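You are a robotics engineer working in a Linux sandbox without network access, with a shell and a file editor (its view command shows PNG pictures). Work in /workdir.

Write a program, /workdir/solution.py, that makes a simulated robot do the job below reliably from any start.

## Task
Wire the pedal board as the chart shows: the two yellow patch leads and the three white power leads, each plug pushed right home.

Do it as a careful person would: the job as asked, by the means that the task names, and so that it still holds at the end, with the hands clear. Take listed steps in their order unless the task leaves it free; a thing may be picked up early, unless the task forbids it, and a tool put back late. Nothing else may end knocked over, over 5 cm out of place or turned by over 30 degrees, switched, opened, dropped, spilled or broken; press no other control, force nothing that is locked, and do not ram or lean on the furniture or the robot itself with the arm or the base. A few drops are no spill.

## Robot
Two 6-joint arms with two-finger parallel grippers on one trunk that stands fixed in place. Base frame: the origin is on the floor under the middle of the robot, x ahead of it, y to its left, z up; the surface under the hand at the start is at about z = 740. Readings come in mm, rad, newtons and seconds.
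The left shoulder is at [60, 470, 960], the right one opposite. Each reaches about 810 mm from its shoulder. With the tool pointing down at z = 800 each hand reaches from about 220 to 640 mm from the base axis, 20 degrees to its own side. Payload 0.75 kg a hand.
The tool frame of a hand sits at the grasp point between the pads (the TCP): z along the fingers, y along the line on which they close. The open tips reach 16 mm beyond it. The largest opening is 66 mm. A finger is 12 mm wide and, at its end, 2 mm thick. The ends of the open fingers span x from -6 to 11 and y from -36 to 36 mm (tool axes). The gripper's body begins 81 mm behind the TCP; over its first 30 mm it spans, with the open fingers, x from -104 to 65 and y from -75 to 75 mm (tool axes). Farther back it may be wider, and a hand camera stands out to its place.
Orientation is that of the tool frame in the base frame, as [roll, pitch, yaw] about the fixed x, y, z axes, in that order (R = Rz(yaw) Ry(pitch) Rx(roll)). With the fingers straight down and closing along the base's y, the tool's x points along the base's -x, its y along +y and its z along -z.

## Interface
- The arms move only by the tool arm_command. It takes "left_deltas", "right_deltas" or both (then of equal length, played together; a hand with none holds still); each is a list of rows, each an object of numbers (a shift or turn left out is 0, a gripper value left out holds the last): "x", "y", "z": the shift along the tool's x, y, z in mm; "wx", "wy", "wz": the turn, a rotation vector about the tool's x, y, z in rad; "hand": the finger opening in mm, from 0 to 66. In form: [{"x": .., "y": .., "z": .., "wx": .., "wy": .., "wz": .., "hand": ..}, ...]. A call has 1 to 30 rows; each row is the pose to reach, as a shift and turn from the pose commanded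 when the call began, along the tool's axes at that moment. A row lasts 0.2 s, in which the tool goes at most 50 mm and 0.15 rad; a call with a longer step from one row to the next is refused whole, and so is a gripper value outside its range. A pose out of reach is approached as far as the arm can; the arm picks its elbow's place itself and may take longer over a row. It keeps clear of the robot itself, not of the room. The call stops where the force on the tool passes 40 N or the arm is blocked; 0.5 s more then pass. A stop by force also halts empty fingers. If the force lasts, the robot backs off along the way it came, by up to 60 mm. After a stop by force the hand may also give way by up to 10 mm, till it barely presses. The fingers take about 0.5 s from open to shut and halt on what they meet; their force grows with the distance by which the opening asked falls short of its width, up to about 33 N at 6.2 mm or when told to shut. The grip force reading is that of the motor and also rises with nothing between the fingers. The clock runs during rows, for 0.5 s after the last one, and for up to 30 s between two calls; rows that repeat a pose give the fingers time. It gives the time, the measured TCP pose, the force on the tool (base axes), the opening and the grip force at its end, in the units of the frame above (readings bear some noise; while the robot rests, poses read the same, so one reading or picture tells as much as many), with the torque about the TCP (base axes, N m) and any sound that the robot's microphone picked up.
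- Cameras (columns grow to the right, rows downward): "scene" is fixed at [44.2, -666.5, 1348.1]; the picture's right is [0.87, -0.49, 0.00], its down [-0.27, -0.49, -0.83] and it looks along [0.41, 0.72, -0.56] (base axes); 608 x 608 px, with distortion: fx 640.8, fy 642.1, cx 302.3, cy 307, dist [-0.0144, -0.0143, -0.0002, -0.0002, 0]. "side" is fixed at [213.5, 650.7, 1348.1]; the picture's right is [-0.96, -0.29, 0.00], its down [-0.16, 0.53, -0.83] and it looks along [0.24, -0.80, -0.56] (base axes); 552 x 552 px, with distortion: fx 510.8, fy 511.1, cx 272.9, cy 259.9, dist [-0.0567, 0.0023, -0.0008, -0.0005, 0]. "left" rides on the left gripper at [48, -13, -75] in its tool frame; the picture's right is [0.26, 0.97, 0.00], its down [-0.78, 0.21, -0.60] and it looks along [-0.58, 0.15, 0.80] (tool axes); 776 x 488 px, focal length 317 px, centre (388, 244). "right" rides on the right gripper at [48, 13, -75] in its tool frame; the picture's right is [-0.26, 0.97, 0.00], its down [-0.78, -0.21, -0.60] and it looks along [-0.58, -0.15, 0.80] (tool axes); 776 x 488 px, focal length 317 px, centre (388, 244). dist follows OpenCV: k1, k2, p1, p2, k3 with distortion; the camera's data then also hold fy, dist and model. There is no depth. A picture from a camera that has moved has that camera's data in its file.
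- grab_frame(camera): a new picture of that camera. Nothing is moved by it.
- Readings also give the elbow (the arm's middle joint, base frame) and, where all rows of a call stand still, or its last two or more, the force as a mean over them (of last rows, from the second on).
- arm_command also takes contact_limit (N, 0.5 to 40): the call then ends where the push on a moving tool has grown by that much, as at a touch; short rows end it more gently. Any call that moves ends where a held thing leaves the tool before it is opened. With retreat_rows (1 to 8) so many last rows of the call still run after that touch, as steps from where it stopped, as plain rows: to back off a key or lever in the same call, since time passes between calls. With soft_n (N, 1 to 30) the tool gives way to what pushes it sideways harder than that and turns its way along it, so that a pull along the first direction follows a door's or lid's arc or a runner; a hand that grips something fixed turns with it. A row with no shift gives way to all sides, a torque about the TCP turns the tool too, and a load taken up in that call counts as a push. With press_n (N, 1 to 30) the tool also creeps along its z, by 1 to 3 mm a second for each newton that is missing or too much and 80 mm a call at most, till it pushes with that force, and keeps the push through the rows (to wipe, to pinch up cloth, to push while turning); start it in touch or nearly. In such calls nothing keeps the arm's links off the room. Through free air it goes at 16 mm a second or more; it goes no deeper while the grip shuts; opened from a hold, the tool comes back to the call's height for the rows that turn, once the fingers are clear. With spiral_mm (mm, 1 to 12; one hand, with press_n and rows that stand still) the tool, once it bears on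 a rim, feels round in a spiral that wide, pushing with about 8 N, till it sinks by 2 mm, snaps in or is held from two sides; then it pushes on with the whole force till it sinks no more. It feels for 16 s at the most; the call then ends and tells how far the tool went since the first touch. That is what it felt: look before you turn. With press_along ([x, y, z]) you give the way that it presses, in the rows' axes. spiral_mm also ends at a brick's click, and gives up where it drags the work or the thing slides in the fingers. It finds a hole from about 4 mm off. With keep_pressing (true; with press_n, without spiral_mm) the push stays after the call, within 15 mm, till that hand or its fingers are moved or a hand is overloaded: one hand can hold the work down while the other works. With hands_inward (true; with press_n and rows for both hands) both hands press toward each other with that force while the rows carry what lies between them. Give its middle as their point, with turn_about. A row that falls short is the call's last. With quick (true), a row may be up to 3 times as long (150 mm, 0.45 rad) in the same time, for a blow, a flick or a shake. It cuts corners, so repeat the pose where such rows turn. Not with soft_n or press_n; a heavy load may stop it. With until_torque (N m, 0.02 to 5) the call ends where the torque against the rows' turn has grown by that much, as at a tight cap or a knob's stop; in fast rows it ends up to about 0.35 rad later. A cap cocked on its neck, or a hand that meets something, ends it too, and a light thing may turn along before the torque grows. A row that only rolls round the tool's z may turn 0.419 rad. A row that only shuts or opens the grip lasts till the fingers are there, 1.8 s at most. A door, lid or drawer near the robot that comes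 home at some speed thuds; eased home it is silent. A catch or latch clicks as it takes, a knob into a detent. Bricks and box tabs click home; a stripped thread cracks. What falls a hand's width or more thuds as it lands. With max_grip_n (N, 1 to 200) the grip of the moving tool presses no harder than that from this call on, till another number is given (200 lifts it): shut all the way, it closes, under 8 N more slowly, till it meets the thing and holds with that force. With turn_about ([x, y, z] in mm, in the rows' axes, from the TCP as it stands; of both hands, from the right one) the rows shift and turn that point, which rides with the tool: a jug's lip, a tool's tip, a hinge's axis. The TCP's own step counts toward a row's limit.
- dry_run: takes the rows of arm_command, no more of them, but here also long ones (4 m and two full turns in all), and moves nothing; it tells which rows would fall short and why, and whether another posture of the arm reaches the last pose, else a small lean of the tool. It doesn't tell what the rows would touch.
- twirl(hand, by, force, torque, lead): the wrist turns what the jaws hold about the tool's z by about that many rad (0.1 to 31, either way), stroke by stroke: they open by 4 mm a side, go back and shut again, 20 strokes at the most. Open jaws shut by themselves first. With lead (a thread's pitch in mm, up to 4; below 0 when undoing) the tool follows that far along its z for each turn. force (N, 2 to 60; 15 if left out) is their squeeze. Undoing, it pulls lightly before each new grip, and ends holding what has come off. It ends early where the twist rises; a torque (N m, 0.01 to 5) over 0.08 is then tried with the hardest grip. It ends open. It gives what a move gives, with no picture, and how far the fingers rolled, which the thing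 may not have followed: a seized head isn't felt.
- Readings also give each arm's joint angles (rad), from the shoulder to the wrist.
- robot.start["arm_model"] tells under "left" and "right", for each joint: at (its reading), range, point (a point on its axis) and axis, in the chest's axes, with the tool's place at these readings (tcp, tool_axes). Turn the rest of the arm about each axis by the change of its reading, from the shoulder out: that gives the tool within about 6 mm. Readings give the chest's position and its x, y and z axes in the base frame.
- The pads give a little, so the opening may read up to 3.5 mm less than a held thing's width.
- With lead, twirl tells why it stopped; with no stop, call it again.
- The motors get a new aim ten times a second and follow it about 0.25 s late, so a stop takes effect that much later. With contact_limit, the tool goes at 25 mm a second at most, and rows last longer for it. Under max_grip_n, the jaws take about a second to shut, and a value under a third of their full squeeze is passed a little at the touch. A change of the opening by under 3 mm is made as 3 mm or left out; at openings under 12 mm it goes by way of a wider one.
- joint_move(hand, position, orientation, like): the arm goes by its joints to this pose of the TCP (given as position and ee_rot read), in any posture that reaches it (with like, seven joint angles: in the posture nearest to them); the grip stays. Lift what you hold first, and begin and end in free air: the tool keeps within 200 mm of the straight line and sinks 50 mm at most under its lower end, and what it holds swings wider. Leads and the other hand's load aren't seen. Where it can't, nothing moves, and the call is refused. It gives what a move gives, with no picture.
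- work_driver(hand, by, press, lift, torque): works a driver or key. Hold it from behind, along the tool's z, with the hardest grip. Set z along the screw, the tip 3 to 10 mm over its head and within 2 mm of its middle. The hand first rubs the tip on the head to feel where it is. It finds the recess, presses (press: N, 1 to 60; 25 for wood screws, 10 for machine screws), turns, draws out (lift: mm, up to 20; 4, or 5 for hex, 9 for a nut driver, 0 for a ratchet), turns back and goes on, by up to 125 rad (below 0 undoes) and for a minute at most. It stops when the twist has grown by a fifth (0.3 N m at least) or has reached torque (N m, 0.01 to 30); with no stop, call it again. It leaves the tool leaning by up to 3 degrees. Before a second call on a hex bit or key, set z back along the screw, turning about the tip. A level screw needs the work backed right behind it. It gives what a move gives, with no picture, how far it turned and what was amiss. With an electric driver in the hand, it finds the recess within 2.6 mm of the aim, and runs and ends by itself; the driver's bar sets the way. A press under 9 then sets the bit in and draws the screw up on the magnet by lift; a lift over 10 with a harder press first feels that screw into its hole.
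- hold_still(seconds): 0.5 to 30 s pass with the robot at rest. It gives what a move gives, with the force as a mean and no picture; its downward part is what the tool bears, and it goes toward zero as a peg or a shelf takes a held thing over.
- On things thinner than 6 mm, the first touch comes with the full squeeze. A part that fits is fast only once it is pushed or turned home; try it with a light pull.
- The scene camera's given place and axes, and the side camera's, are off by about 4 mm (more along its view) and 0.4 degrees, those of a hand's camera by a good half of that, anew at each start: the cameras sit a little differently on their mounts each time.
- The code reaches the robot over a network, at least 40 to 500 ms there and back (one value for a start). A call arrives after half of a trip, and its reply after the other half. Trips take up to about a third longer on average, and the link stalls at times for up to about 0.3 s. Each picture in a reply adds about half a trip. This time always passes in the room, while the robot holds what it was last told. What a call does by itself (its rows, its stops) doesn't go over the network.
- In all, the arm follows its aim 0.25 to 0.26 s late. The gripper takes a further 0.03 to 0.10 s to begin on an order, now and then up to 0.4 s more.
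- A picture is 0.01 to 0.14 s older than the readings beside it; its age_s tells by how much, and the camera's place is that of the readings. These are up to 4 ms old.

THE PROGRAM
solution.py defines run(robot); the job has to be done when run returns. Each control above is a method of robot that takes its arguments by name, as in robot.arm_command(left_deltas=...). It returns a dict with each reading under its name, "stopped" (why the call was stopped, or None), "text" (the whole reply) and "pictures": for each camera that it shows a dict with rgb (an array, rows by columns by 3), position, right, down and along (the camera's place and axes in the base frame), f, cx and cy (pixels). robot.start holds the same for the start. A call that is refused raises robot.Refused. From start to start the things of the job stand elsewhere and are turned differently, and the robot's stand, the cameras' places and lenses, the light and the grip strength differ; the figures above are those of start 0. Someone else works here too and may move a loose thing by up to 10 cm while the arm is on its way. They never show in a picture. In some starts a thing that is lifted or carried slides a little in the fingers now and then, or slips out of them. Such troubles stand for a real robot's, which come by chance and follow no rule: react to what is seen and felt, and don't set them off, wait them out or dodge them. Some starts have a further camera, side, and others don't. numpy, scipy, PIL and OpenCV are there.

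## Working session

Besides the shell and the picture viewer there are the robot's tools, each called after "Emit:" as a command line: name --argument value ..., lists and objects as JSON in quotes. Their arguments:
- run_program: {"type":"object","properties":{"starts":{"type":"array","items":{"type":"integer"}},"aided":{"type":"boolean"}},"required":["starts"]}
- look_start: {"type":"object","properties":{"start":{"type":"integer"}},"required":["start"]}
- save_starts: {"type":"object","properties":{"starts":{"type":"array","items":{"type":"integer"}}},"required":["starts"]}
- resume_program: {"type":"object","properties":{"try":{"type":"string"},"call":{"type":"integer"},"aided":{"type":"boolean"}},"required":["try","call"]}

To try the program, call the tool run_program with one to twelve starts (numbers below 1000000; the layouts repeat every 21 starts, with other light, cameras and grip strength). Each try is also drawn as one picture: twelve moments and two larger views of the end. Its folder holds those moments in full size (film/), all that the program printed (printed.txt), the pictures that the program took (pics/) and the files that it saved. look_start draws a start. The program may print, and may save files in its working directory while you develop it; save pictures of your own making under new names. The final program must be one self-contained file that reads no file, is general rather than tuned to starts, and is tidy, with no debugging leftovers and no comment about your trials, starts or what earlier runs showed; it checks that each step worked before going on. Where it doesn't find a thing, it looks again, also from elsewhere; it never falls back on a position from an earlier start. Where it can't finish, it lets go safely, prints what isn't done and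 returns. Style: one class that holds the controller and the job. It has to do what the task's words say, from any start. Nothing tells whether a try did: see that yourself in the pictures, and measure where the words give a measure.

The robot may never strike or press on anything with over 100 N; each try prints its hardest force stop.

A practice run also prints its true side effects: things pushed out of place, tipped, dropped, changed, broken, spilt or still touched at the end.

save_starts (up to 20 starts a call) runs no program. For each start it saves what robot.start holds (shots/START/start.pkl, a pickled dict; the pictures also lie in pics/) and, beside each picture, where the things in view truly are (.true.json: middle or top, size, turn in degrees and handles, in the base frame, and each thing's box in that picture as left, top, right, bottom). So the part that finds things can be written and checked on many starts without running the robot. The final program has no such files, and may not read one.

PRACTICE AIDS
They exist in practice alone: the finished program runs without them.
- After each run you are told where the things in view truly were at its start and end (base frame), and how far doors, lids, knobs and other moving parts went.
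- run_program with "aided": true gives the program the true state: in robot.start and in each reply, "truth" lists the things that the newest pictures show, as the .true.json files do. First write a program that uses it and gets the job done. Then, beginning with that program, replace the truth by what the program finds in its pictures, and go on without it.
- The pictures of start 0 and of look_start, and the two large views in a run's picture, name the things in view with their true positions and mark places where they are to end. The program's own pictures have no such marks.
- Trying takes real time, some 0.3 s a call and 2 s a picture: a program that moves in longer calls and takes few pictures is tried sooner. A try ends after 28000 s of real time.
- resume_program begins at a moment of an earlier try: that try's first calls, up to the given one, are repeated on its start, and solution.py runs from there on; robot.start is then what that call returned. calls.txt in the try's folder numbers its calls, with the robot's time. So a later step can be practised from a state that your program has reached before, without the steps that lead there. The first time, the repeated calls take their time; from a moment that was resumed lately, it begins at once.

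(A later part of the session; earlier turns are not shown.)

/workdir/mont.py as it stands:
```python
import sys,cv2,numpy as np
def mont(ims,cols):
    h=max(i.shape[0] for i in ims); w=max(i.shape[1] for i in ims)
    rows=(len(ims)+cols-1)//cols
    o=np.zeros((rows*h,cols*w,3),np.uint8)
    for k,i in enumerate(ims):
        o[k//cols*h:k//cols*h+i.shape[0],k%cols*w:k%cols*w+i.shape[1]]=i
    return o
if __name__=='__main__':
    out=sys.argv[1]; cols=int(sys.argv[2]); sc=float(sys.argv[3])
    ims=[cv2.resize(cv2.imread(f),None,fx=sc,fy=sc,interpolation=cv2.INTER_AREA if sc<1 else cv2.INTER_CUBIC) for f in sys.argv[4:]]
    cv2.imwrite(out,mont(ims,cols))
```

View /workdir/tmp/a.png

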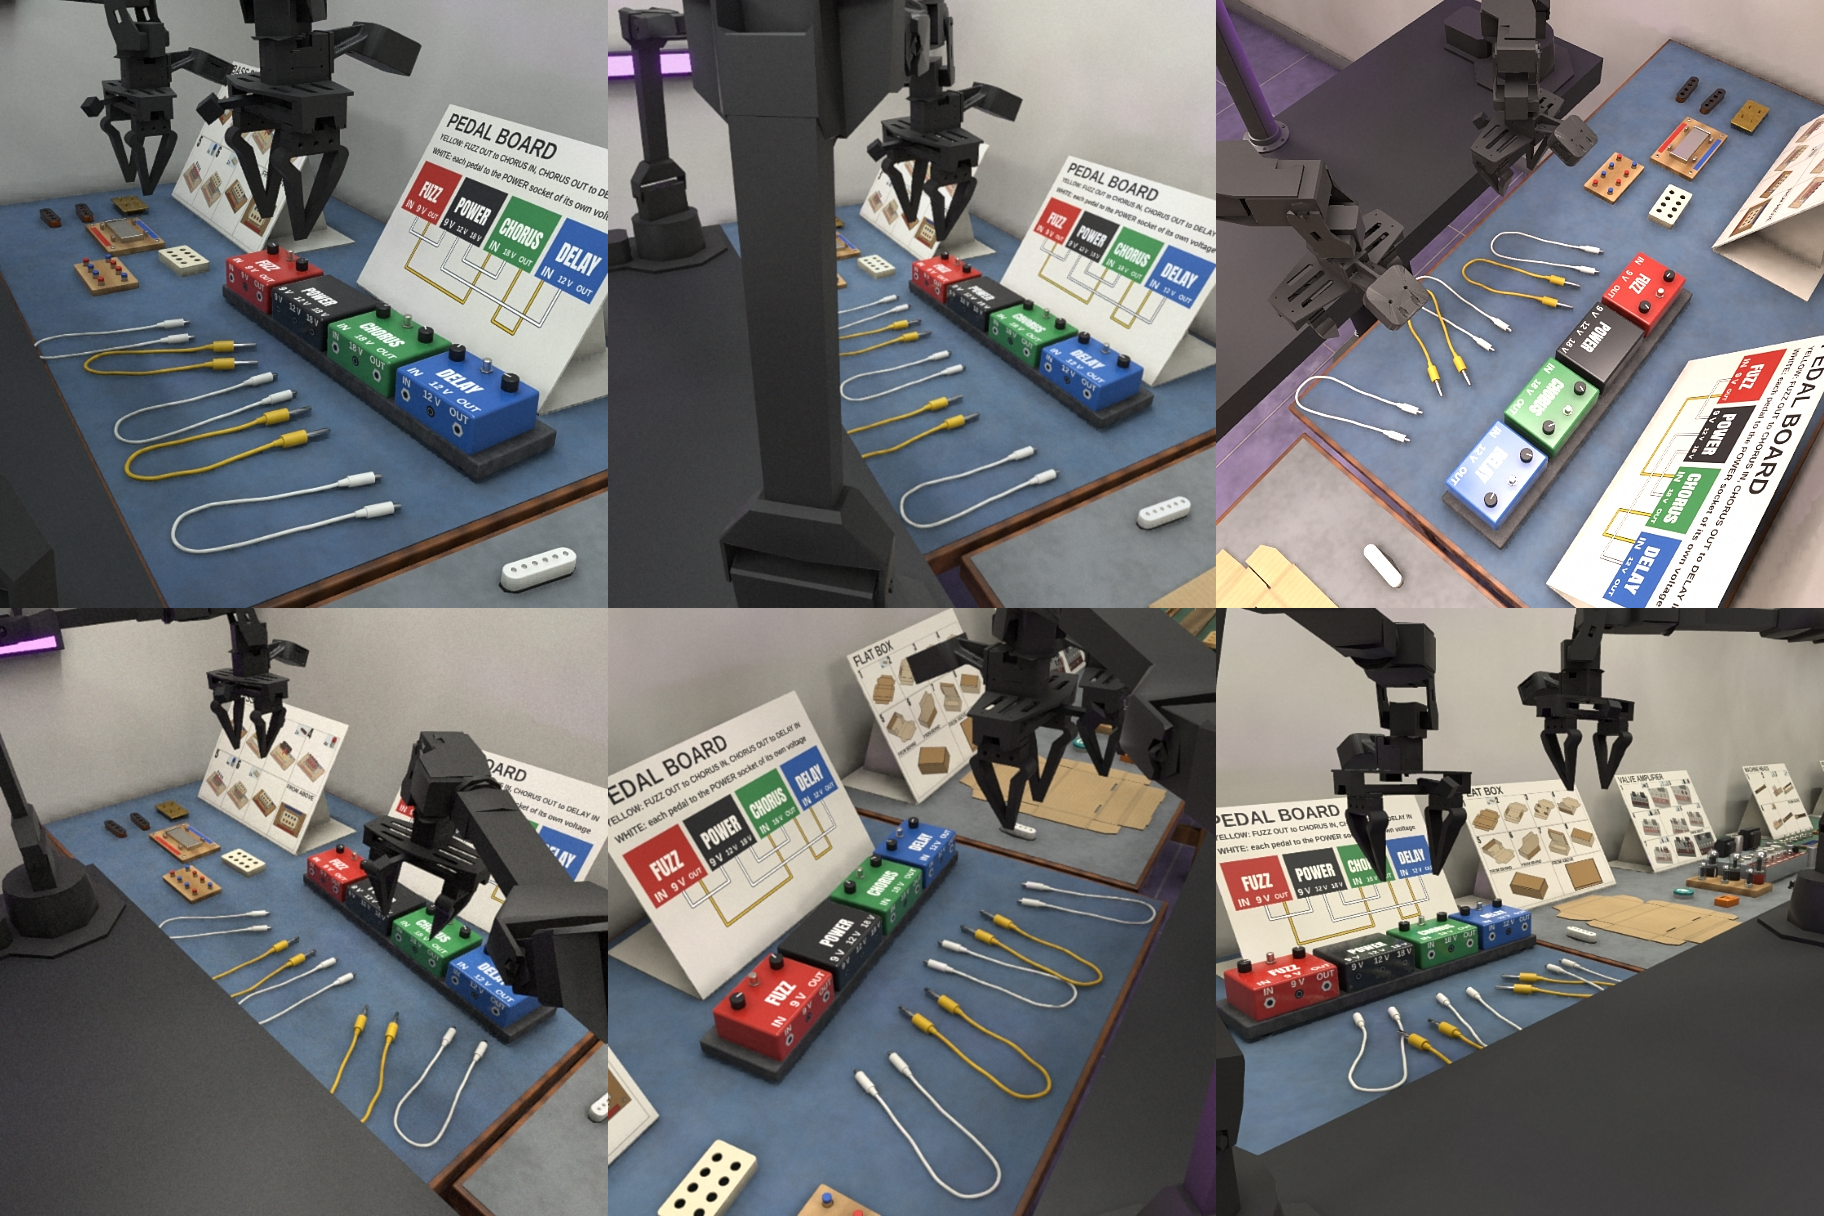

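View /workdir/tmp/b.png

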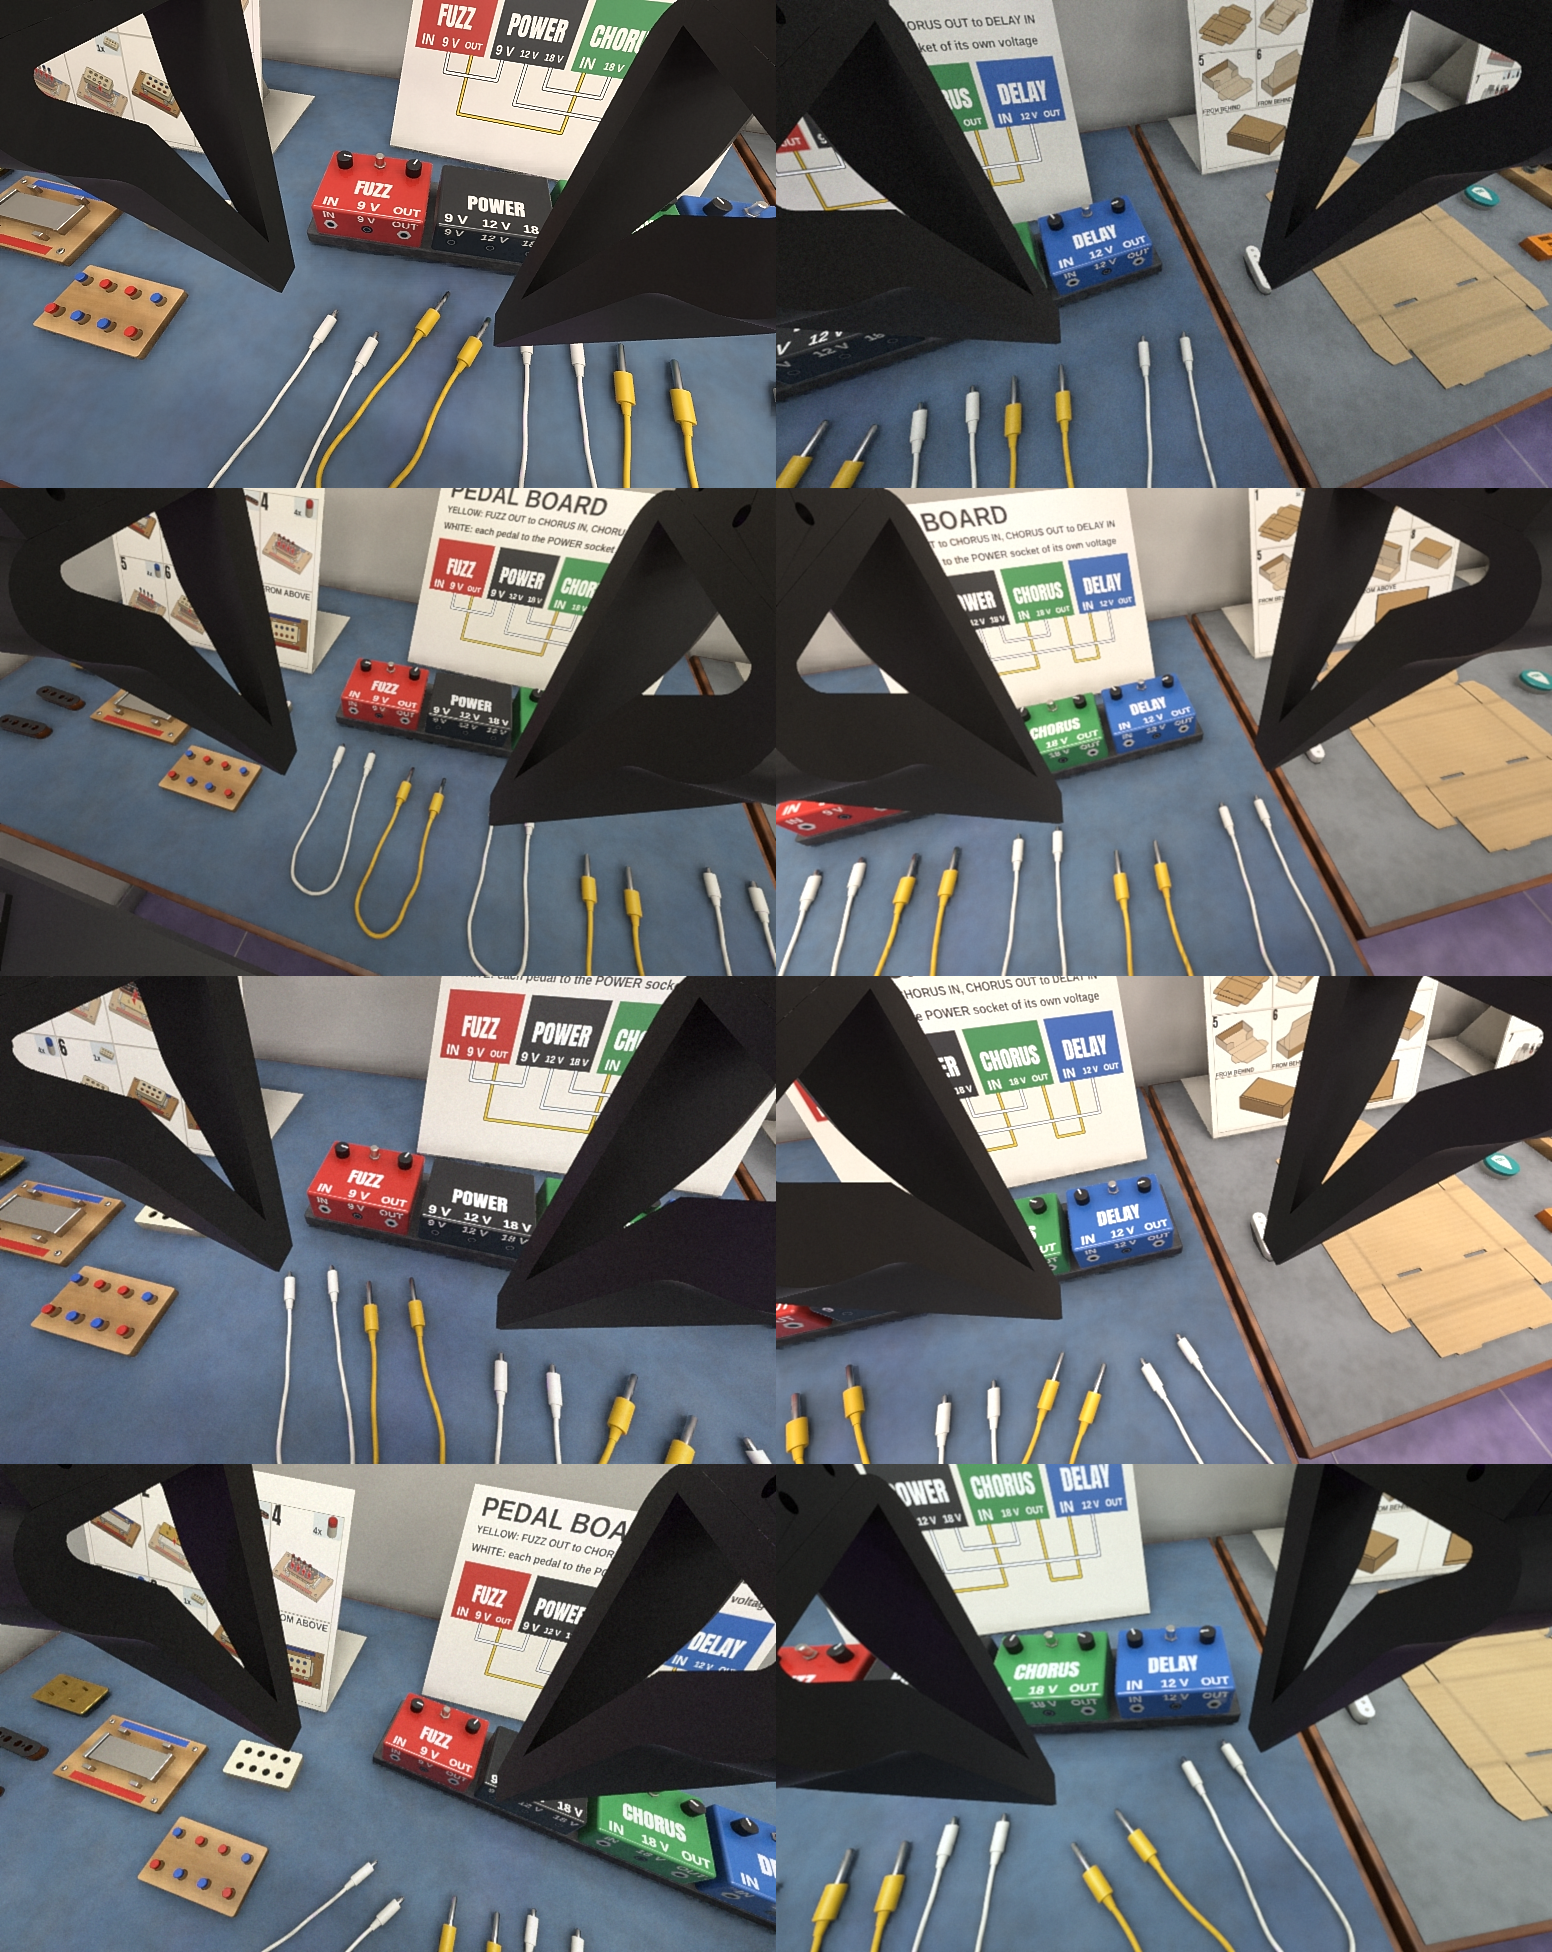

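```bash
cd /workdir; python3 mont.py tmp/a.png 4 0.8 shots/{7,8,9,10,11,12,13,14,15,16,17,18,19,20,21,22}/pics/000_scene.png
python3 - <<'E'
import json,glob,pickle,numpy as np
for s in range(26):
    th={}
    for f in glob.glob(f'shots/{s}/pics/*.true.json'):
        for t in json.load(open(f))['things']:
            th[(t['name'],tuple(t['centre']))]=t
    d=pickle.load(open(f'shots/{s}/start.pkl','rb'))
    pl=sorted([t for t in th.values() if 'plug' in t['name']],key=lambda t:-t['centre'][1])
    print(s,d['left_position'],d['right_position'],d['arm_model']['left']['point'][1],d['chest position'],list(d['pictures']),d['pictures']['left']['f'],d['pictures']['left']['rgb'].shape)
    print('   ',' '.join(f"{t['name'][0]}({t['centre'][0]:.0f},{t['centre'][1]:.0f},{t['centre'][2]:.0f};{t['yaw']-90:.0f})" for t in pl))
    print('   ',set(t['name'] for t in th.values() if 'plug' not in t['name'] and 'lead' not in t['name']))
E
```

```text
0 [327.9, 130.1, 1047.4] [326.2, -134.6, 1049.8] [60.0, 470.0, 0.0] [-0.0, 0.0, 959.9] ['scene', 'right', 'left', 'side'] 317.2 (488, 776, 3)
    w(456,205,745;2) w(457,157,745;2) y(450,112,747;3) y(453,64,747;3) w(455,22,745;-8) w(448,-25,745;-8) y(469,-107,747;-20) y(453,-152,747;-20) w(418,-241,745;6) w(423,-289,745;6)
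    {'red-tipped pole piece'}
1 [334.6, 111.4, 978.6] [349.3, -228.6, 1029.1] [60.0, 470.0, 0.0] [0.0, -0.1, 959.9] ['scene', 'right', 'left', 'side'] 317.2 (488, 776, 3)
    w(384,185,745;-13) w(373,138,745;-13) y(426,83,747;-22) y(408,39,747;-22) w(425,-11,745;2) w(426,-59,745;2) y(412,-98,747;-3) y(410,-146,747;-3) w(426,-237,745;-11) w(416,-284,745;-11)
    {'pedal board'}
2 [263.3, 120.3, 1077.3] [310.1, -169.4, 1059.1] [60.0, 470.0, 0.0] [0.1, 0.0, 960.0] ['scene', 'right', 'left', 'side'] 317.2 (488, 776, 3)
    w(439,241,745;4) w(442,193,745;4) y(420,131,747;-4) y(417,83,747;-4) w(426,7,745;-1) w(425,-41,745;-1) y(366,-111,747;0) y(366,-159,747;0) w(406,-254,745;-2) w(404,-302,745;-2)
    {'red-tipped pole piece'}
3 [341.0, 89.8, 1001.3] [348.7, -229.1, 1047.2] [60.0, 470.0, 0.0] [0.2, -0.1, 959.9] ['scene', 'right', 'left', 'side'] 317.2 (488, 776, 3)
    w(414,219,745;23) w(433,175,745;23) y(413,125,747;19) y(429,80,747;19) w(380,-11,745;1) w(381,-59,745;1) y(382,-118,747;-26) y(359,-159,747;-30) w(360,-221,745;18) w(376,-267,745;18)
    {'pedal board'}
4 [385.0, 364.0, 1081.5] [351.9, -18.2, 977.1] [60.0, 470.0, 0.0] [-0.2, 0.0, 960.0] ['scene', 'right', 'left', 'side'] 317.2 (488, 776, 3)
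    w(393,376,745;-33) w(366,336,745;-33) y(371,269,747;-1) y(371,221,747;-1) w(398,182,745;-6) w(393,134,745;-6) y(349,50,747;31) y(373,9,747;31) w(425,-55,745;16) w(438,-101,745;16)
    {'pedal board'}
5 [307.4, 175.3, 1077.9] [285.3, -39.8, 1042.4] [60.0, 470.0, 0.0] [-0.1, 0.1, 959.8] ['scene', 'right', 'left', 'side'] 317.2 (488, 776, 3)
    w(418,308,745;-24) w(398,264,745;-24) y(414,191,747;-15) y(402,145,747;-15) w(441,86,745;3) w(444,38,745;3) y(421,-5,747;-8) y(412,-52,747;-11) w(385,-119,745;14) w(397,-165,745;14)
    {'pedal board'}
6 [339.9, 93.6, 978.2] [308.1, -173.5, 1058.9] [60.0, 470.0, 0.0] [-0.1, -0.0, 959.9] ['scene', 'right', 'left', 'side'] 317.2 (488, 776, 3)
    w(481,85,745;-22) y(379,73,747;-2) w(463,41,745;-22) y(378,25,747;-2) w(451,-36,745;-18) w(436,-82,745;-18) y(400,-137,747;33) y(424,-176,747;34) w(413,-242,746;-6) w(411,-279,745;-3)
    {'red-tipped pole piece'}
7 [358.1, 275.0, 1061.3] [284.8, -44.8, 1051.7] [60.0, 470.0, 0.0] [-0.0, -0.1, 959.8] ['scene', 'right', 'left', 'side'] 317.2 (488, 776, 3)
    w(454,261,745;0) w(454,213,745;0) y(362,177,747;2) y(363,128,747;-1) w(417,82,745;-22) w(399,37,745;-22) y(414,-27,747;6) y(419,-75,747;6) w(408,-145,745;30) w(432,-186,745;30)
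    {'blue-tipped pole piece'}
8 [388.7, 150.4, 978.1] [320.4, -148.3, 1053.2] [60.0, 470.0, 0.0] [-0.0, 0.0, 959.9] ['scene', 'right', 'left', 'side'] 317.2 (488, 776, 3)
    w(414,262,745;1) w(415,214,745;1) y(366,114,747;4) y(369,66,747;4) w(377,9,745;22) w(392,-33,745;20) y(414,-96,747;-8) y(404,-142,747;-13) w(416,-207,745;32) w(442,-248,745;32)
    {'blue-tipped pole piece'}
9 [377.6, 381.0, 1037.2] [287.5, 11.3, 977.0] [60.0, 470.0, 0.0] [0.0, 0.1, 960.0] ['scene', 'right', 'left', 'side'] 317.2 (488, 776, 3)
    w(435,380,745;11) w(444,333,745;11) y(418,236,747;-6) y(413,188,747;-6) w(440,132,745;-4) w(436,84,745;-4) y(370,9,747;22) y(385,-35,747;18) w(394,-107,745;-1) w(396,-154,745;-5)
    {'blue-tipped pole piece'}
10 [362.5, 303.1, 1049.4] [352.7, -12.7, 1004.5] [60.0, 470.0, 0.0] [0.2, -0.0, 960.1] ['scene', 'right', 'left', 'side'] 317.2 (488, 776, 3)
    w(428,329,745;6) w(432,281,745;6) y(351,239,747;30) y(375,198,747;30) w(367,120,745;30) w(391,78,745;30) y(407,7,747;15) y(419,-39,747;11) w(416,-88,745;6) w(419,-136,745;-1)
    {'pedal board'}
11 [416.9, 342.0, 1007.4] [350.1, -36.5, 977.4] [60.0, 470.0, 0.0] [0.2, 0.0, 960.1] ['scene', 'right', 'left', 'side'] 317.2 (488, 776, 3)
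    w(458,346,745;3) w(460,298,745;2) y(428,247,747;7) y(435,212,747;8) w(396,170,746;-31) w(370,126,745;-31) y(351,52,747;25) y(370,7,747;21) w(406,-46,745;-6) w(400,-94,745;-8)
    {'blue-tipped pole piece'}
12 [338.8, 98.0, 1010.9] [313.8, -161.9, 1046.8] [60.0, 470.0, 0.0] [0.1, 0.0, 959.8] ['scene', 'right', 'left', 'side'] 317.2 (488, 776, 3)
    w(440,271,745;28) w(463,228,745;28) y(390,113,747;13) y(401,67,747;13) w(402,-21,745;21) w(415,-62,745;14) y(417,-128,747;-30) y(394,-171,747;-30) w(470,-228,745;-2) w(469,-276,745;-2)
    {'pedal board'}
13 [439.9, 378.7, 1015.3] [347.1, -57.2, 977.2] [60.0, 470.0, 0.0] [-0.0, -0.1, 960.1] ['scene', 'right', 'left', 'side'] 317.2 (488, 776, 3)
    w(442,386,745;14) w(454,339,745;14) y(413,241,747;-11) y(404,194,747;-11) w(462,128,745;-17) w(448,82,745;-17) y(466,19,747;-20) y(449,-26,747;-20) w(450,-75,745;-20) w(434,-120,745;-20)
    {'blue-tipped pole piece'}
14 [372.6, 263.6, 1046.6] [351.2, -33.9, 1024.2] [60.0, 470.0, 0.0] [-0.1, 0.1, 960.1] ['scene', 'right', 'left', 'side'] 317.2 (488, 776, 3)
    w(417,353,745;-16) w(404,307,745;-16) y(421,234,747;-33) y(395,193,747;-33) w(480,146,745;-3) w(477,98,745;-3) y(445,34,747;-14) y(434,-13,747;-14) w(457,-103,745;26) w(478,-146,745;26)
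    {'pedal board'}
15 [343.1, 79.0, 977.9] [313.9, -162.5, 1051.2] [60.0, 470.0, 0.0] [0.1, 0.2, 960.1] ['scene', 'right', 'left', 'side'] 317.2 (488, 776, 3)
    w(391,175,745;-28) w(369,133,745;-28) y(453,93,747;1) y(454,46,747;1) w(476,-28,745;-11) w(467,-76,745;-11) y(455,-122,747;3) y(457,-170,747;3) w(373,-240,745;-10) w(364,-288,745;-10)
    {'pedal board'}
16 [427.0, 404.0, 1027.0] [351.2, -27.3, 976.8] [60.0, 470.0, 0.0] [0.0, 0.1, 960.1] ['scene', 'right', 'left', 'side'] 317.2 (488, 776, 3)
    w(478,414,745;-12) w(468,367,745;-12) y(423,244,747;-8) y(416,197,747;-8) w(478,146,745;-2) w(476,98,745;-2) y(438,62,747;-10) y(430,15,747;-14) w(418,-41,745;-25) w(397,-84,745;-28)
    {'blue-tipped pole piece'}
17 [322.8, 142.9, 1049.1] [302.5, -182.8, 1076.8] [60.0, 470.0, 0.0] [0.0, -0.3, 960.0] ['scene', 'right', 'left', 'side'] 317.2 (488, 776, 3)
    w(451,266,745;-10) w(442,219,745;-10) y(398,121,747;-19) y(383,76,747;-19) w(454,-46,745;2) w(469,-94,745;6) y(392,-124,747;-33) y(354,-162,747;-33) w(476,-171,745;-23) w(457,-215,745;-23)
    {'red-tipped pole piece'}
18 [410.7, 427.0, 1018.3] [350.4, -36.5, 1023.5] [60.0, 470.0, 0.0] [0.0, -0.1, 960.0] ['scene', 'right', 'left', 'side'] 317.2 (488, 776, 3)
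    w(383,281,745;-16) y(461,251,747;-24) w(369,235,745;-16) y(442,208,747;-24) w(465,134,745;-1) y(392,113,747;1) w(465,86,745;-1) y(393,65,747;1) w(478,-36,745;-21) w(460,-81,745;-21)
    {'blue-tipped pole piece'}
19 [304.0, 180.1, 1074.5] [377.2, -175.4, 978.9] [60.0, 470.0, 0.0] [-0.1, -0.1, 960.0] ['scene', 'right', 'left', 'side'] 317.2 (488, 776, 3)
    w(435,270,745;-3) w(432,222,745;-3) y(422,146,747;-17) y(408,100,747;-17) w(483,62,745;-6) w(478,14,745;-6) y(455,-50,747;14) y(466,-96,747;14) w(436,-147,745;9) w(443,-195,745;9)
    {'white rewound pickup'}
20 [340.8, 87.2, 977.8] [260.6, -124.9, 1075.4] [60.0, 470.0, 0.0] [0.1, 0.1, 959.9] ['scene', 'right', 'left', 'side'] 317.2 (488, 776, 3)
    w(400,199,745;-15) w(388,153,745;-15) y(399,80,747;28) y(422,38,747;28) w(381,-20,745;14) w(392,-67,745;14) y(370,-115,747;8) y(377,-163,747;8) w(444,-203,745;-3) w(441,-251,745;-3)
    {'pedal board'}
21 [337.7, 100.4, 1020.8] [303.2, -181.8, 1073.6] [60.0, 470.0, 0.0] [0.1, 0.1, 960.0] ['scene', 'right', 'left', 'side'] 317.2 (488, 776, 3)
    w(456,205,745;2) w(457,157,745;2) y(450,112,747;3) y(453,64,747;3) w(455,22,745;-8) w(448,-25,745;-8) y(469,-107,747;-20) y(453,-152,747;-20) w(418,-241,745;6) w(423,-289,745;6)
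    {'pedal board'}
22 [276.0, 85.0, 1066.3] [354.7, -219.2, 1012.6] [60.0, 470.0, 0.0] [0.2, -0.1, 959.8] ['scene', 'right', 'left', 'side'] 317.2 (488, 776, 3)
    w(384,184,745;-13) w(373,138,745;-13) y(426,83,747;-22) y(408,38,747;-22) w(425,-11,745;2) w(426,-59,745;2) y(412,-98,747;-3) y(409,-146,747;-3) w(426,-237,745;-11) w(416,-284,745;-11)
    {'white rewound pickup'}
23 [262.5, 121.6, 1069.0] [362.7, -206.7, 1016.7] [60.0, 470.0, 0.0] [0.1, -0.2, 960.1] ['scene', 'right', 'left', 'side'] 317.2 (488, 776, 3)
    w(439,241,745;4) w(442,193,745;4) y(420,131,747;-4) y(417,83,747;-4) w(426,7,745;-1) w(425,-41,745;-1) y(366,-111,747;0) y(366,-159,747;0) w(406,-254,745;-2) w(404,-302,745;-2)
    {'white rewound pickup'}
24 [341.9, 87.1, 978.2] [378.0, -175.0, 1002.5] [60.0, 470.0, 0.0] [-0.0, 0.0, 960.0] ['scene', 'right', 'left', 'side'] 317.2 (488, 776, 3)
    w(414,219,745;23) w(433,175,745;23) y(413,125,747;19) y(429,80,747;19) w(380,-11,745;1) w(381,-59,745;1) y(382,-119,747;-26) y(359,-159,747;-30) w(360,-222,745;18) w(376,-267,745;18)
    {'pedal board'}
25 [433.0, 397.7, 1077.2] [351.3, -24.7, 976.9] [60.0, 470.0, 0.0] [0.0, 0.1, 959.9] ['scene', 'right', 'left', 'side'] 317.2 (488, 776, 3)
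    w(393,376,745;-33) w(367,336,745;-33) y(371,269,747;-1) y(371,221,747;-1) w(398,182,745;-6) w(393,134,745;-6) y(349,50,747;31) y(373,9,747;31) w(425,-55,745;16) w(438,-102,745;16)
    {'pedal board'}
```

View /workdir/tmp/a.png

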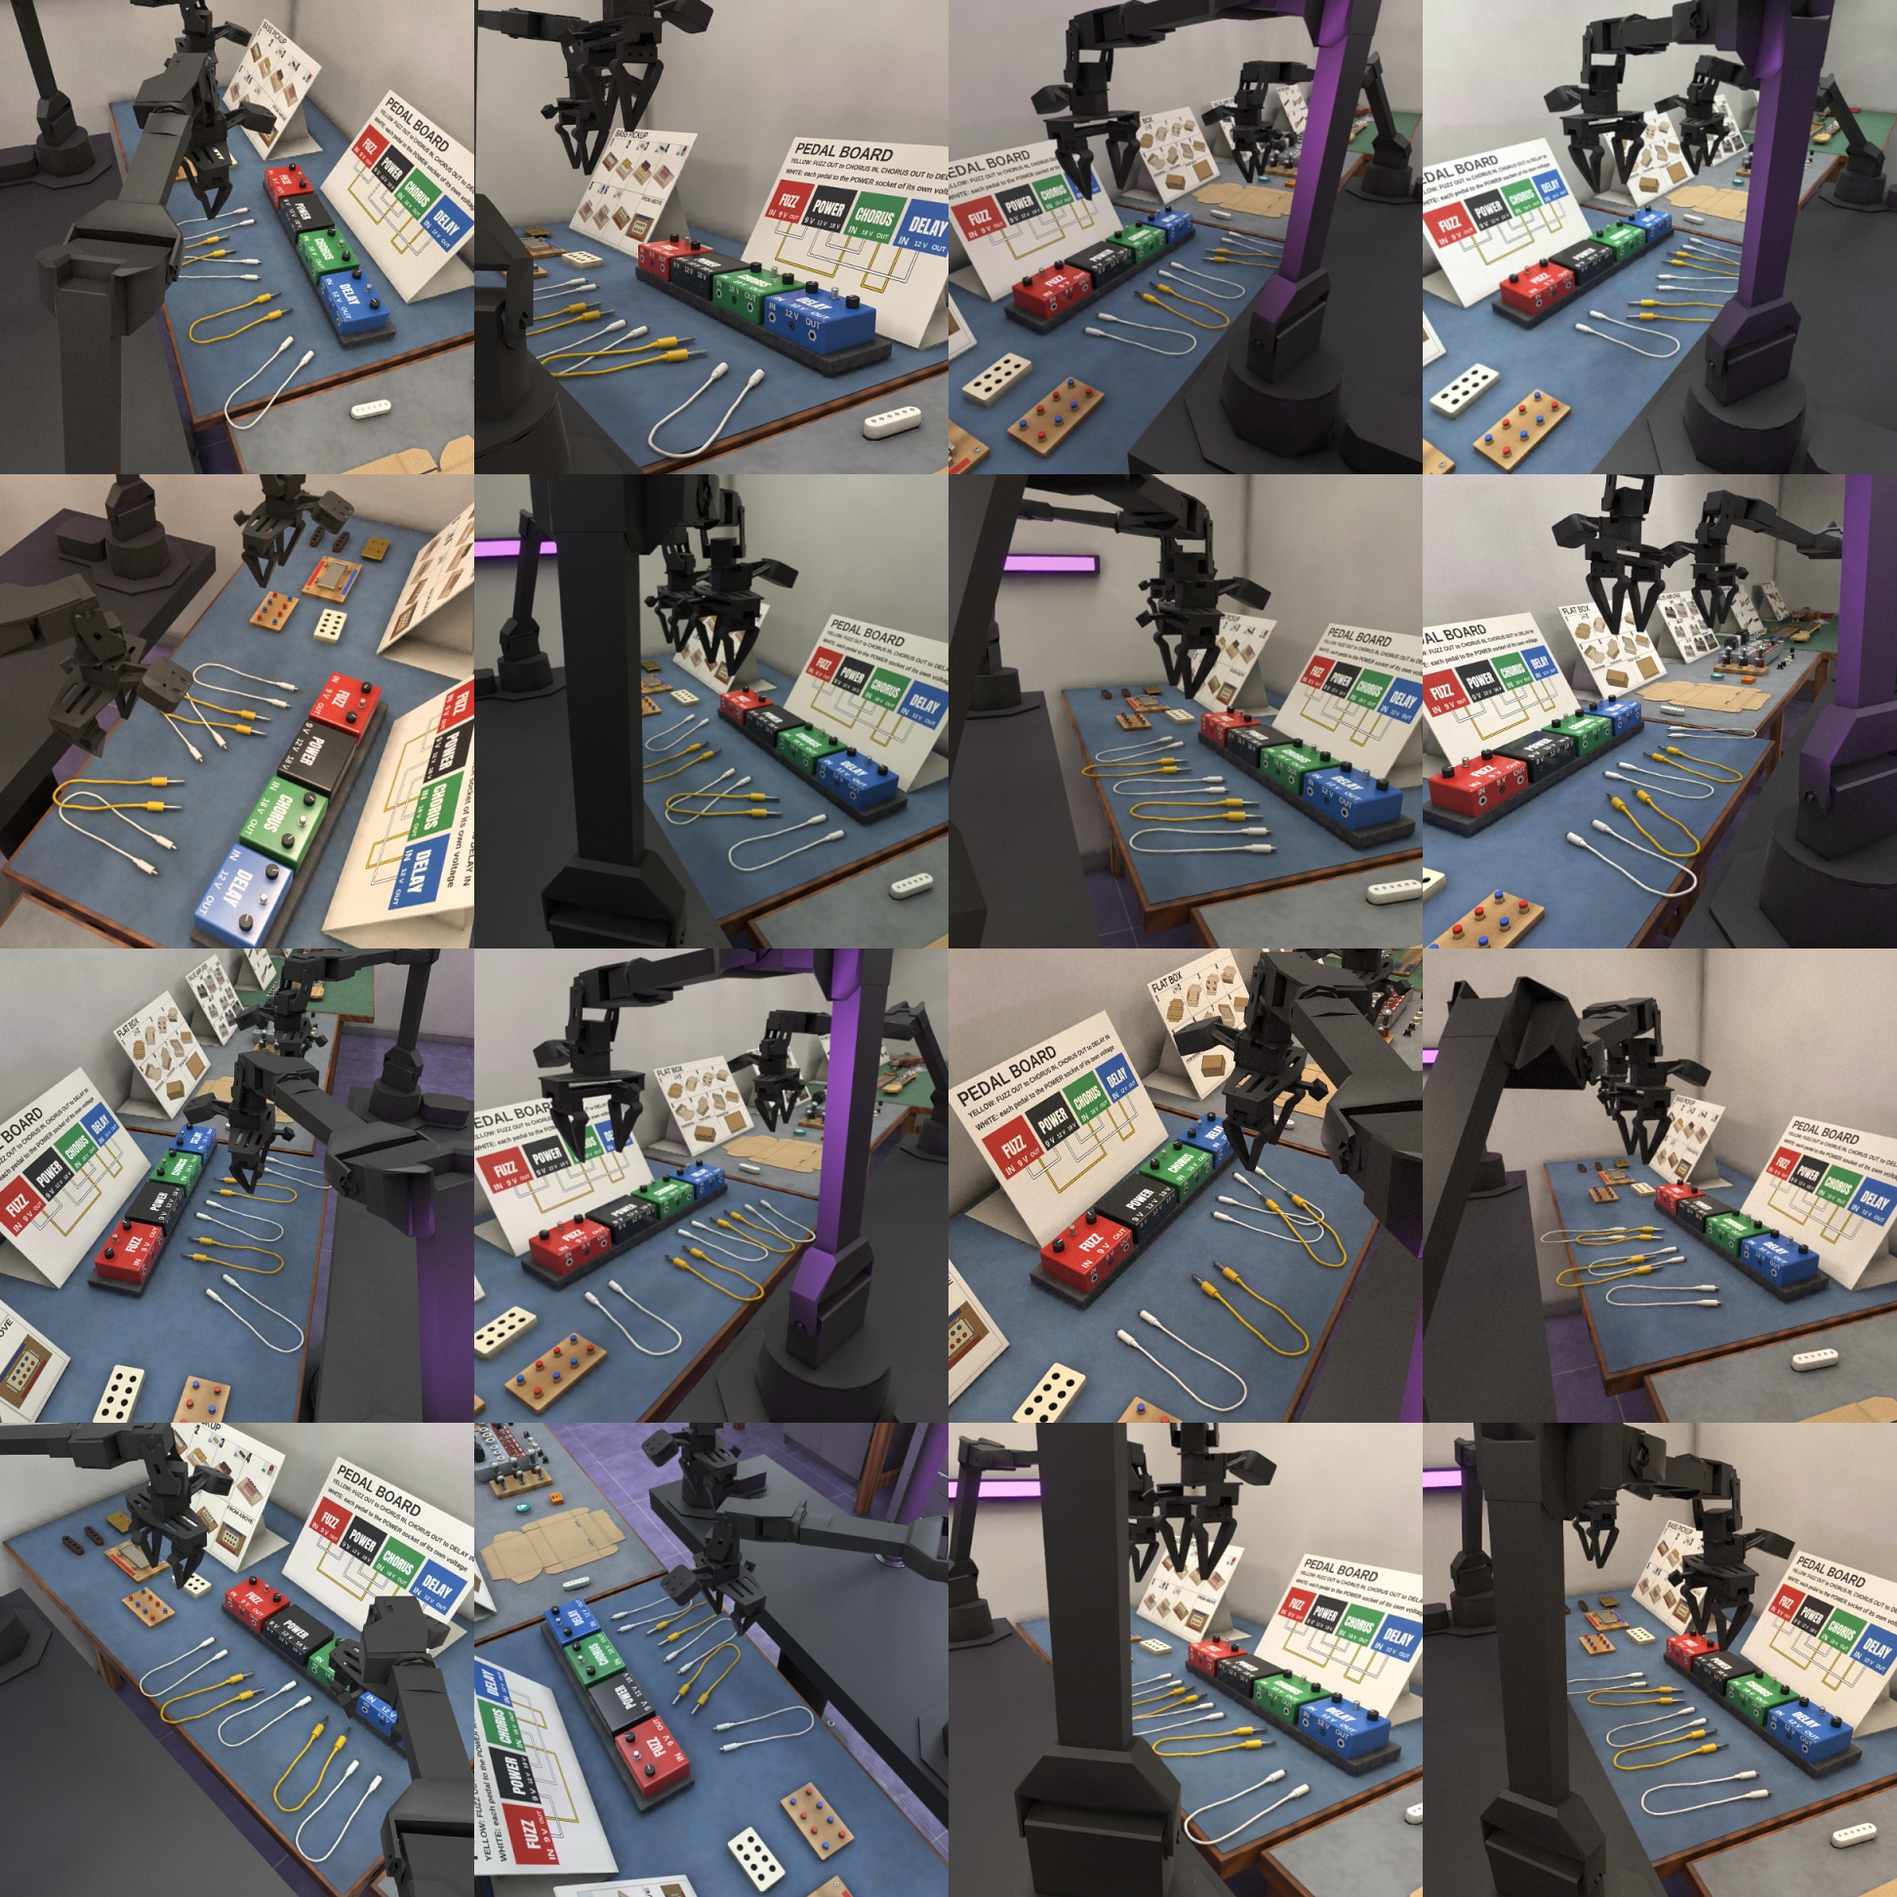

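```bash
cd /workdir; python3 - <<'E'
import json,glob,pickle,numpy as np
for s in range(26):
    th={}
    for f in glob.glob(f'shots/{s}/pics/*.true.json'):
        for t in json.load(open(f))['things']:
            if 'board' in t['name']: th[(t['name'],tuple(t['centre']))]=t
    for t in th.values(): t.pop('box'); print(s,t)
E
python3 - <<'E'
import cv2
a=cv2.imread('/workdir/shots/1/pics/000_scene.png')[230:560,200:570]
b=cv2.imread('/workdir/shots/5/pics/000_scene.png')[70:400,0:370]
import numpy as np
cv2.imwrite('/workdir/tmp/a.png',cv2.resize(np.hstack([a,b]),None,fx=2.5,fy=2.5,interpolation=cv2.INTER_CUBIC))
E
```

```text
1 {'name': 'pedal board', 'centre': [559.0, -19.0, 782.0], 'size': [536.0, 112.0, 85.0], 'yaw': -85.0, 'tilt': 0, 'foot_top_z': [740.0, 825.0]}
3 {'name': 'pedal board', 'centre': [555.0, -31.0, 782.0], 'size': [536.0, 112.0, 85.0], 'yaw': -91.0, 'tilt': 0, 'foot_top_z': [740.0, 825.0]}
4 {'name': 'pedal board', 'centre': [561.0, 140.0, 782.0], 'size': [536.0, 112.0, 85.0], 'yaw': -96.0, 'tilt': 0, 'foot_top_z': [740.0, 825.0]}
5 {'name': 'pedal board', 'centre': [579.0, 95.0, 782.0], 'size': [536.0, 112.0, 85.0], 'yaw': -86.0, 'tilt': 0, 'foot_top_z': [740.0, 825.0]}
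10 {'name': 'pedal board', 'centre': [560.0, 115.0, 782.0], 'size': [536.0, 112.0, 85.0], 'yaw': -92.0, 'tilt': 0, 'foot_top_z': [740.0, 825.0]}
12 {'name': 'pedal board', 'centre': [581.0, -6.0, 782.0], 'size': [536.0, 112.0, 85.0], 'yaw': -88.0, 'tilt': 0, 'foot_top_z': [740.0, 825.0]}
14 {'name': 'pedal board', 'centre': [613.0, 143.0, 782.0], 'size': [536.0, 112.0, 85.0], 'yaw': -91.0, 'tilt': 0, 'foot_top_z': [740.0, 825.0]}
15 {'name': 'pedal board', 'centre': [579.0, -52.0, 782.0], 'size': [536.0, 112.0, 85.0], 'yaw': -90.0, 'tilt': 0, 'foot_top_z': [740.0, 825.0]}
20 {'name': 'pedal board', 'centre': [560.0, -36.0, 782.0], 'size': [536.0, 112.0, 85.0], 'yaw': -89.0, 'tilt': 0, 'foot_top_z': [740.0, 825.0]}
21 {'name': 'pedal board', 'centre': [581.0, -33.0, 782.0], 'size': [536.0, 112.0, 85.0], 'yaw': -90.0, 'tilt': 0, 'foot_top_z': [740.0, 825.0]}
24 {'name': 'pedal board', 'centre': [555.0, -32.0, 782.0], 'size': [536.0, 112.0, 85.0], 'yaw': -91.0, 'tilt': 0, 'foot_top_z': [740.0, 825.0]}
25 {'name': 'pedal board', 'centre': [561.0, 140.0, 782.0], 'size': [536.0, 112.0, 85.0], 'yaw': -96.0, 'tilt': 0, 'foot_top_z': [740.0, 825.0]}
```

View /workdir/tmp/a.png

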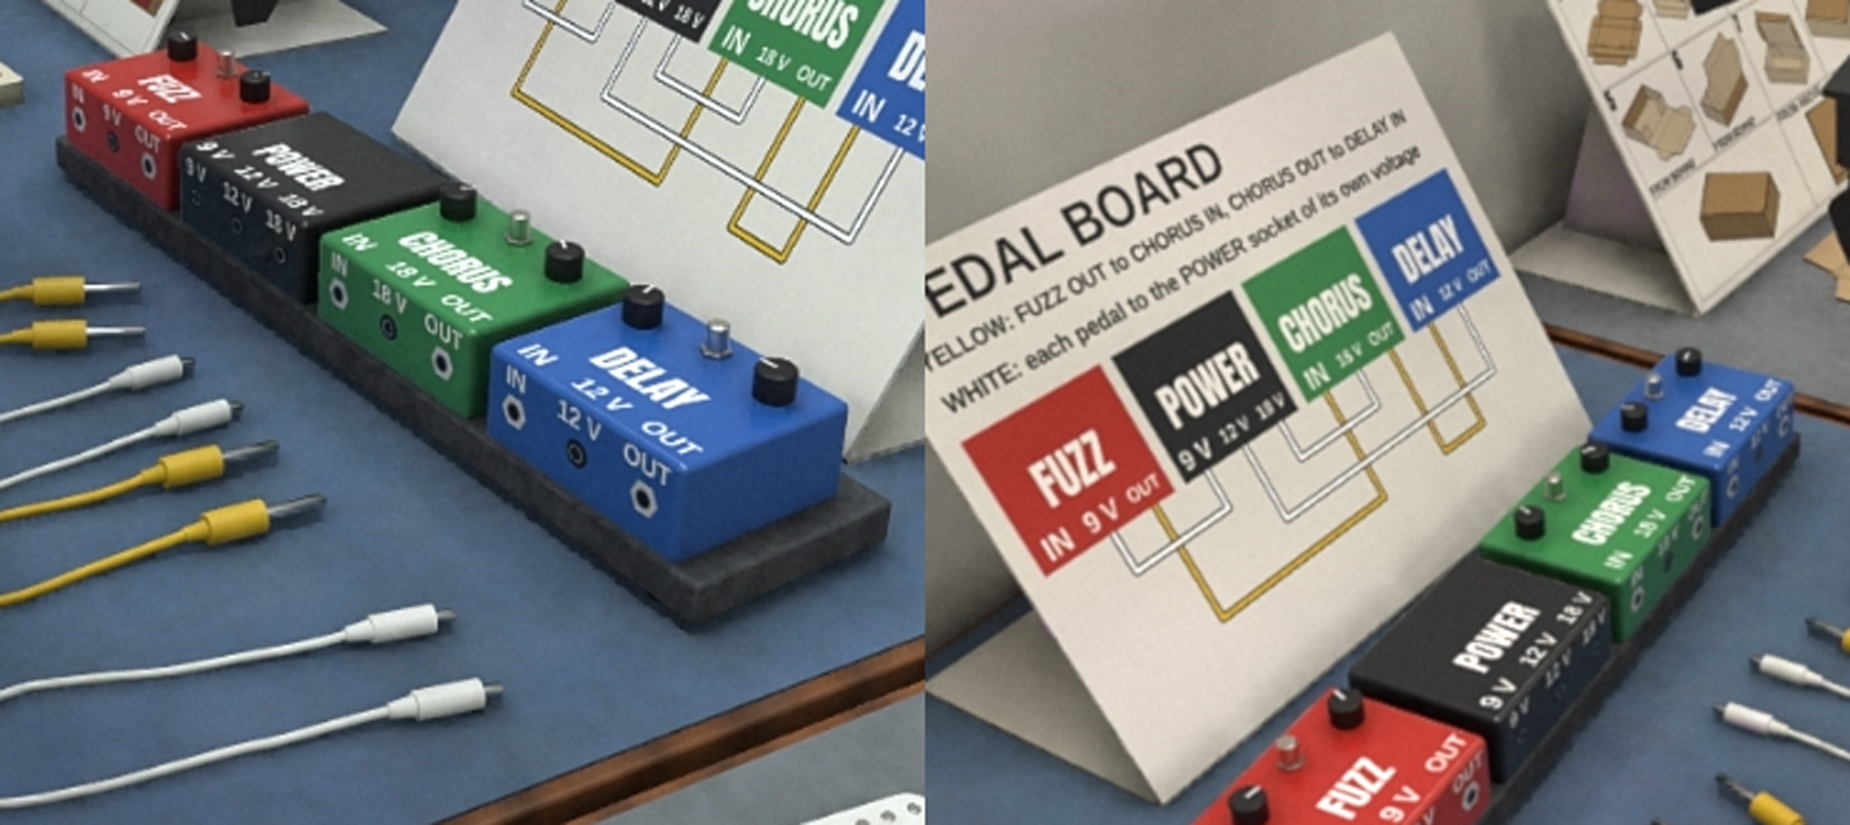

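```bash
cd /workdir; cat > solution.py <<'E'
import numpy as np, pickle, time, os, sys
from scipy.spatial.transform import Rotation as Rot
def pose(r,h):
    return np.array(r[h+'_position'],float), Rot.from_euler('xyz',r[h+'_ee_rot']).as_matrix()
DOWN=np.diag([-1.,1,-1])
def run(robot):
    print(os.getcwd(), sys.version, [a for a in dir(robot) if not a.startswith('_')])
    st={'r':robot.start}
    log=[]
    def go(h,p,R,hand=None,step=25):
        p0,R0=pose(st['r'],h)
        d=R0.T@(np.array(p)-p0); w=Rot.from_matrix(R0.T@R).as_rotvec()
        n=int(max(np.linalg.norm(d)/step,np.linalg.norm(w)/0.1,1)+0.999)
        rows=[dict(zip(['x','y','z','wx','wy','wz'],map(float,np.r_[d,w]*(i+1)/n))) for i in range(n)]
        if hand is not None:
            for r in rows: r['hand']=hand
        t=time.time()
        r=robot.arm_command(**{h+'_deltas':rows}); st['r']=r
        p1,R1=pose(r,h)
        print(h,'err',np.round(p1-p,1),np.round(np.degrees(Rot.from_matrix(R1@R.T).as_rotvec()),2),r[h+'_contact_force'],r['stopped'],list(r.get('pictures',{})),round(time.time()-t,2),r['t'])
        return r
    def shot(h):
        t=time.time()
        g=robot.grab_frame(camera=h)
        print('grab',round(time.time()-t,2),list(g))
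        log.append(({k:v for k,v in st['r'].items() if k!='pictures'},h,g['pictures'][h]))
        return g
    r=go('left',[380,130,950],DOWN); print(r['text']); print(list(r))
    g=shot('left'); print(g['text'])
    for p,hand in [([420,160,880],66),([450,160,830],66),([480,160,800],30),([480,100,800],14),([480,30,800],11),([480,30,800],0),([440,100,900],0),([380,100,1000],0)]:
        go('left',p,DOWN,hand); go('left',p,DOWN,hand); shot('left')
    go('left',[330,330,1000],DOWN,66)
    for p,hand in [([380,-130,1000],0),([420,-130,900],0),([450,-100,830],66),([480,-100,800],40),([480,-230,800],14),([450,-230,900],0)]:
        go('right',p,DOWN,hand); go('right',p,DOWN,hand); shot('right')
    shot('scene'); shot('side')
    pickle.dump(log,open('log.pkl','wb'))
E
```

```text
(no output)
```

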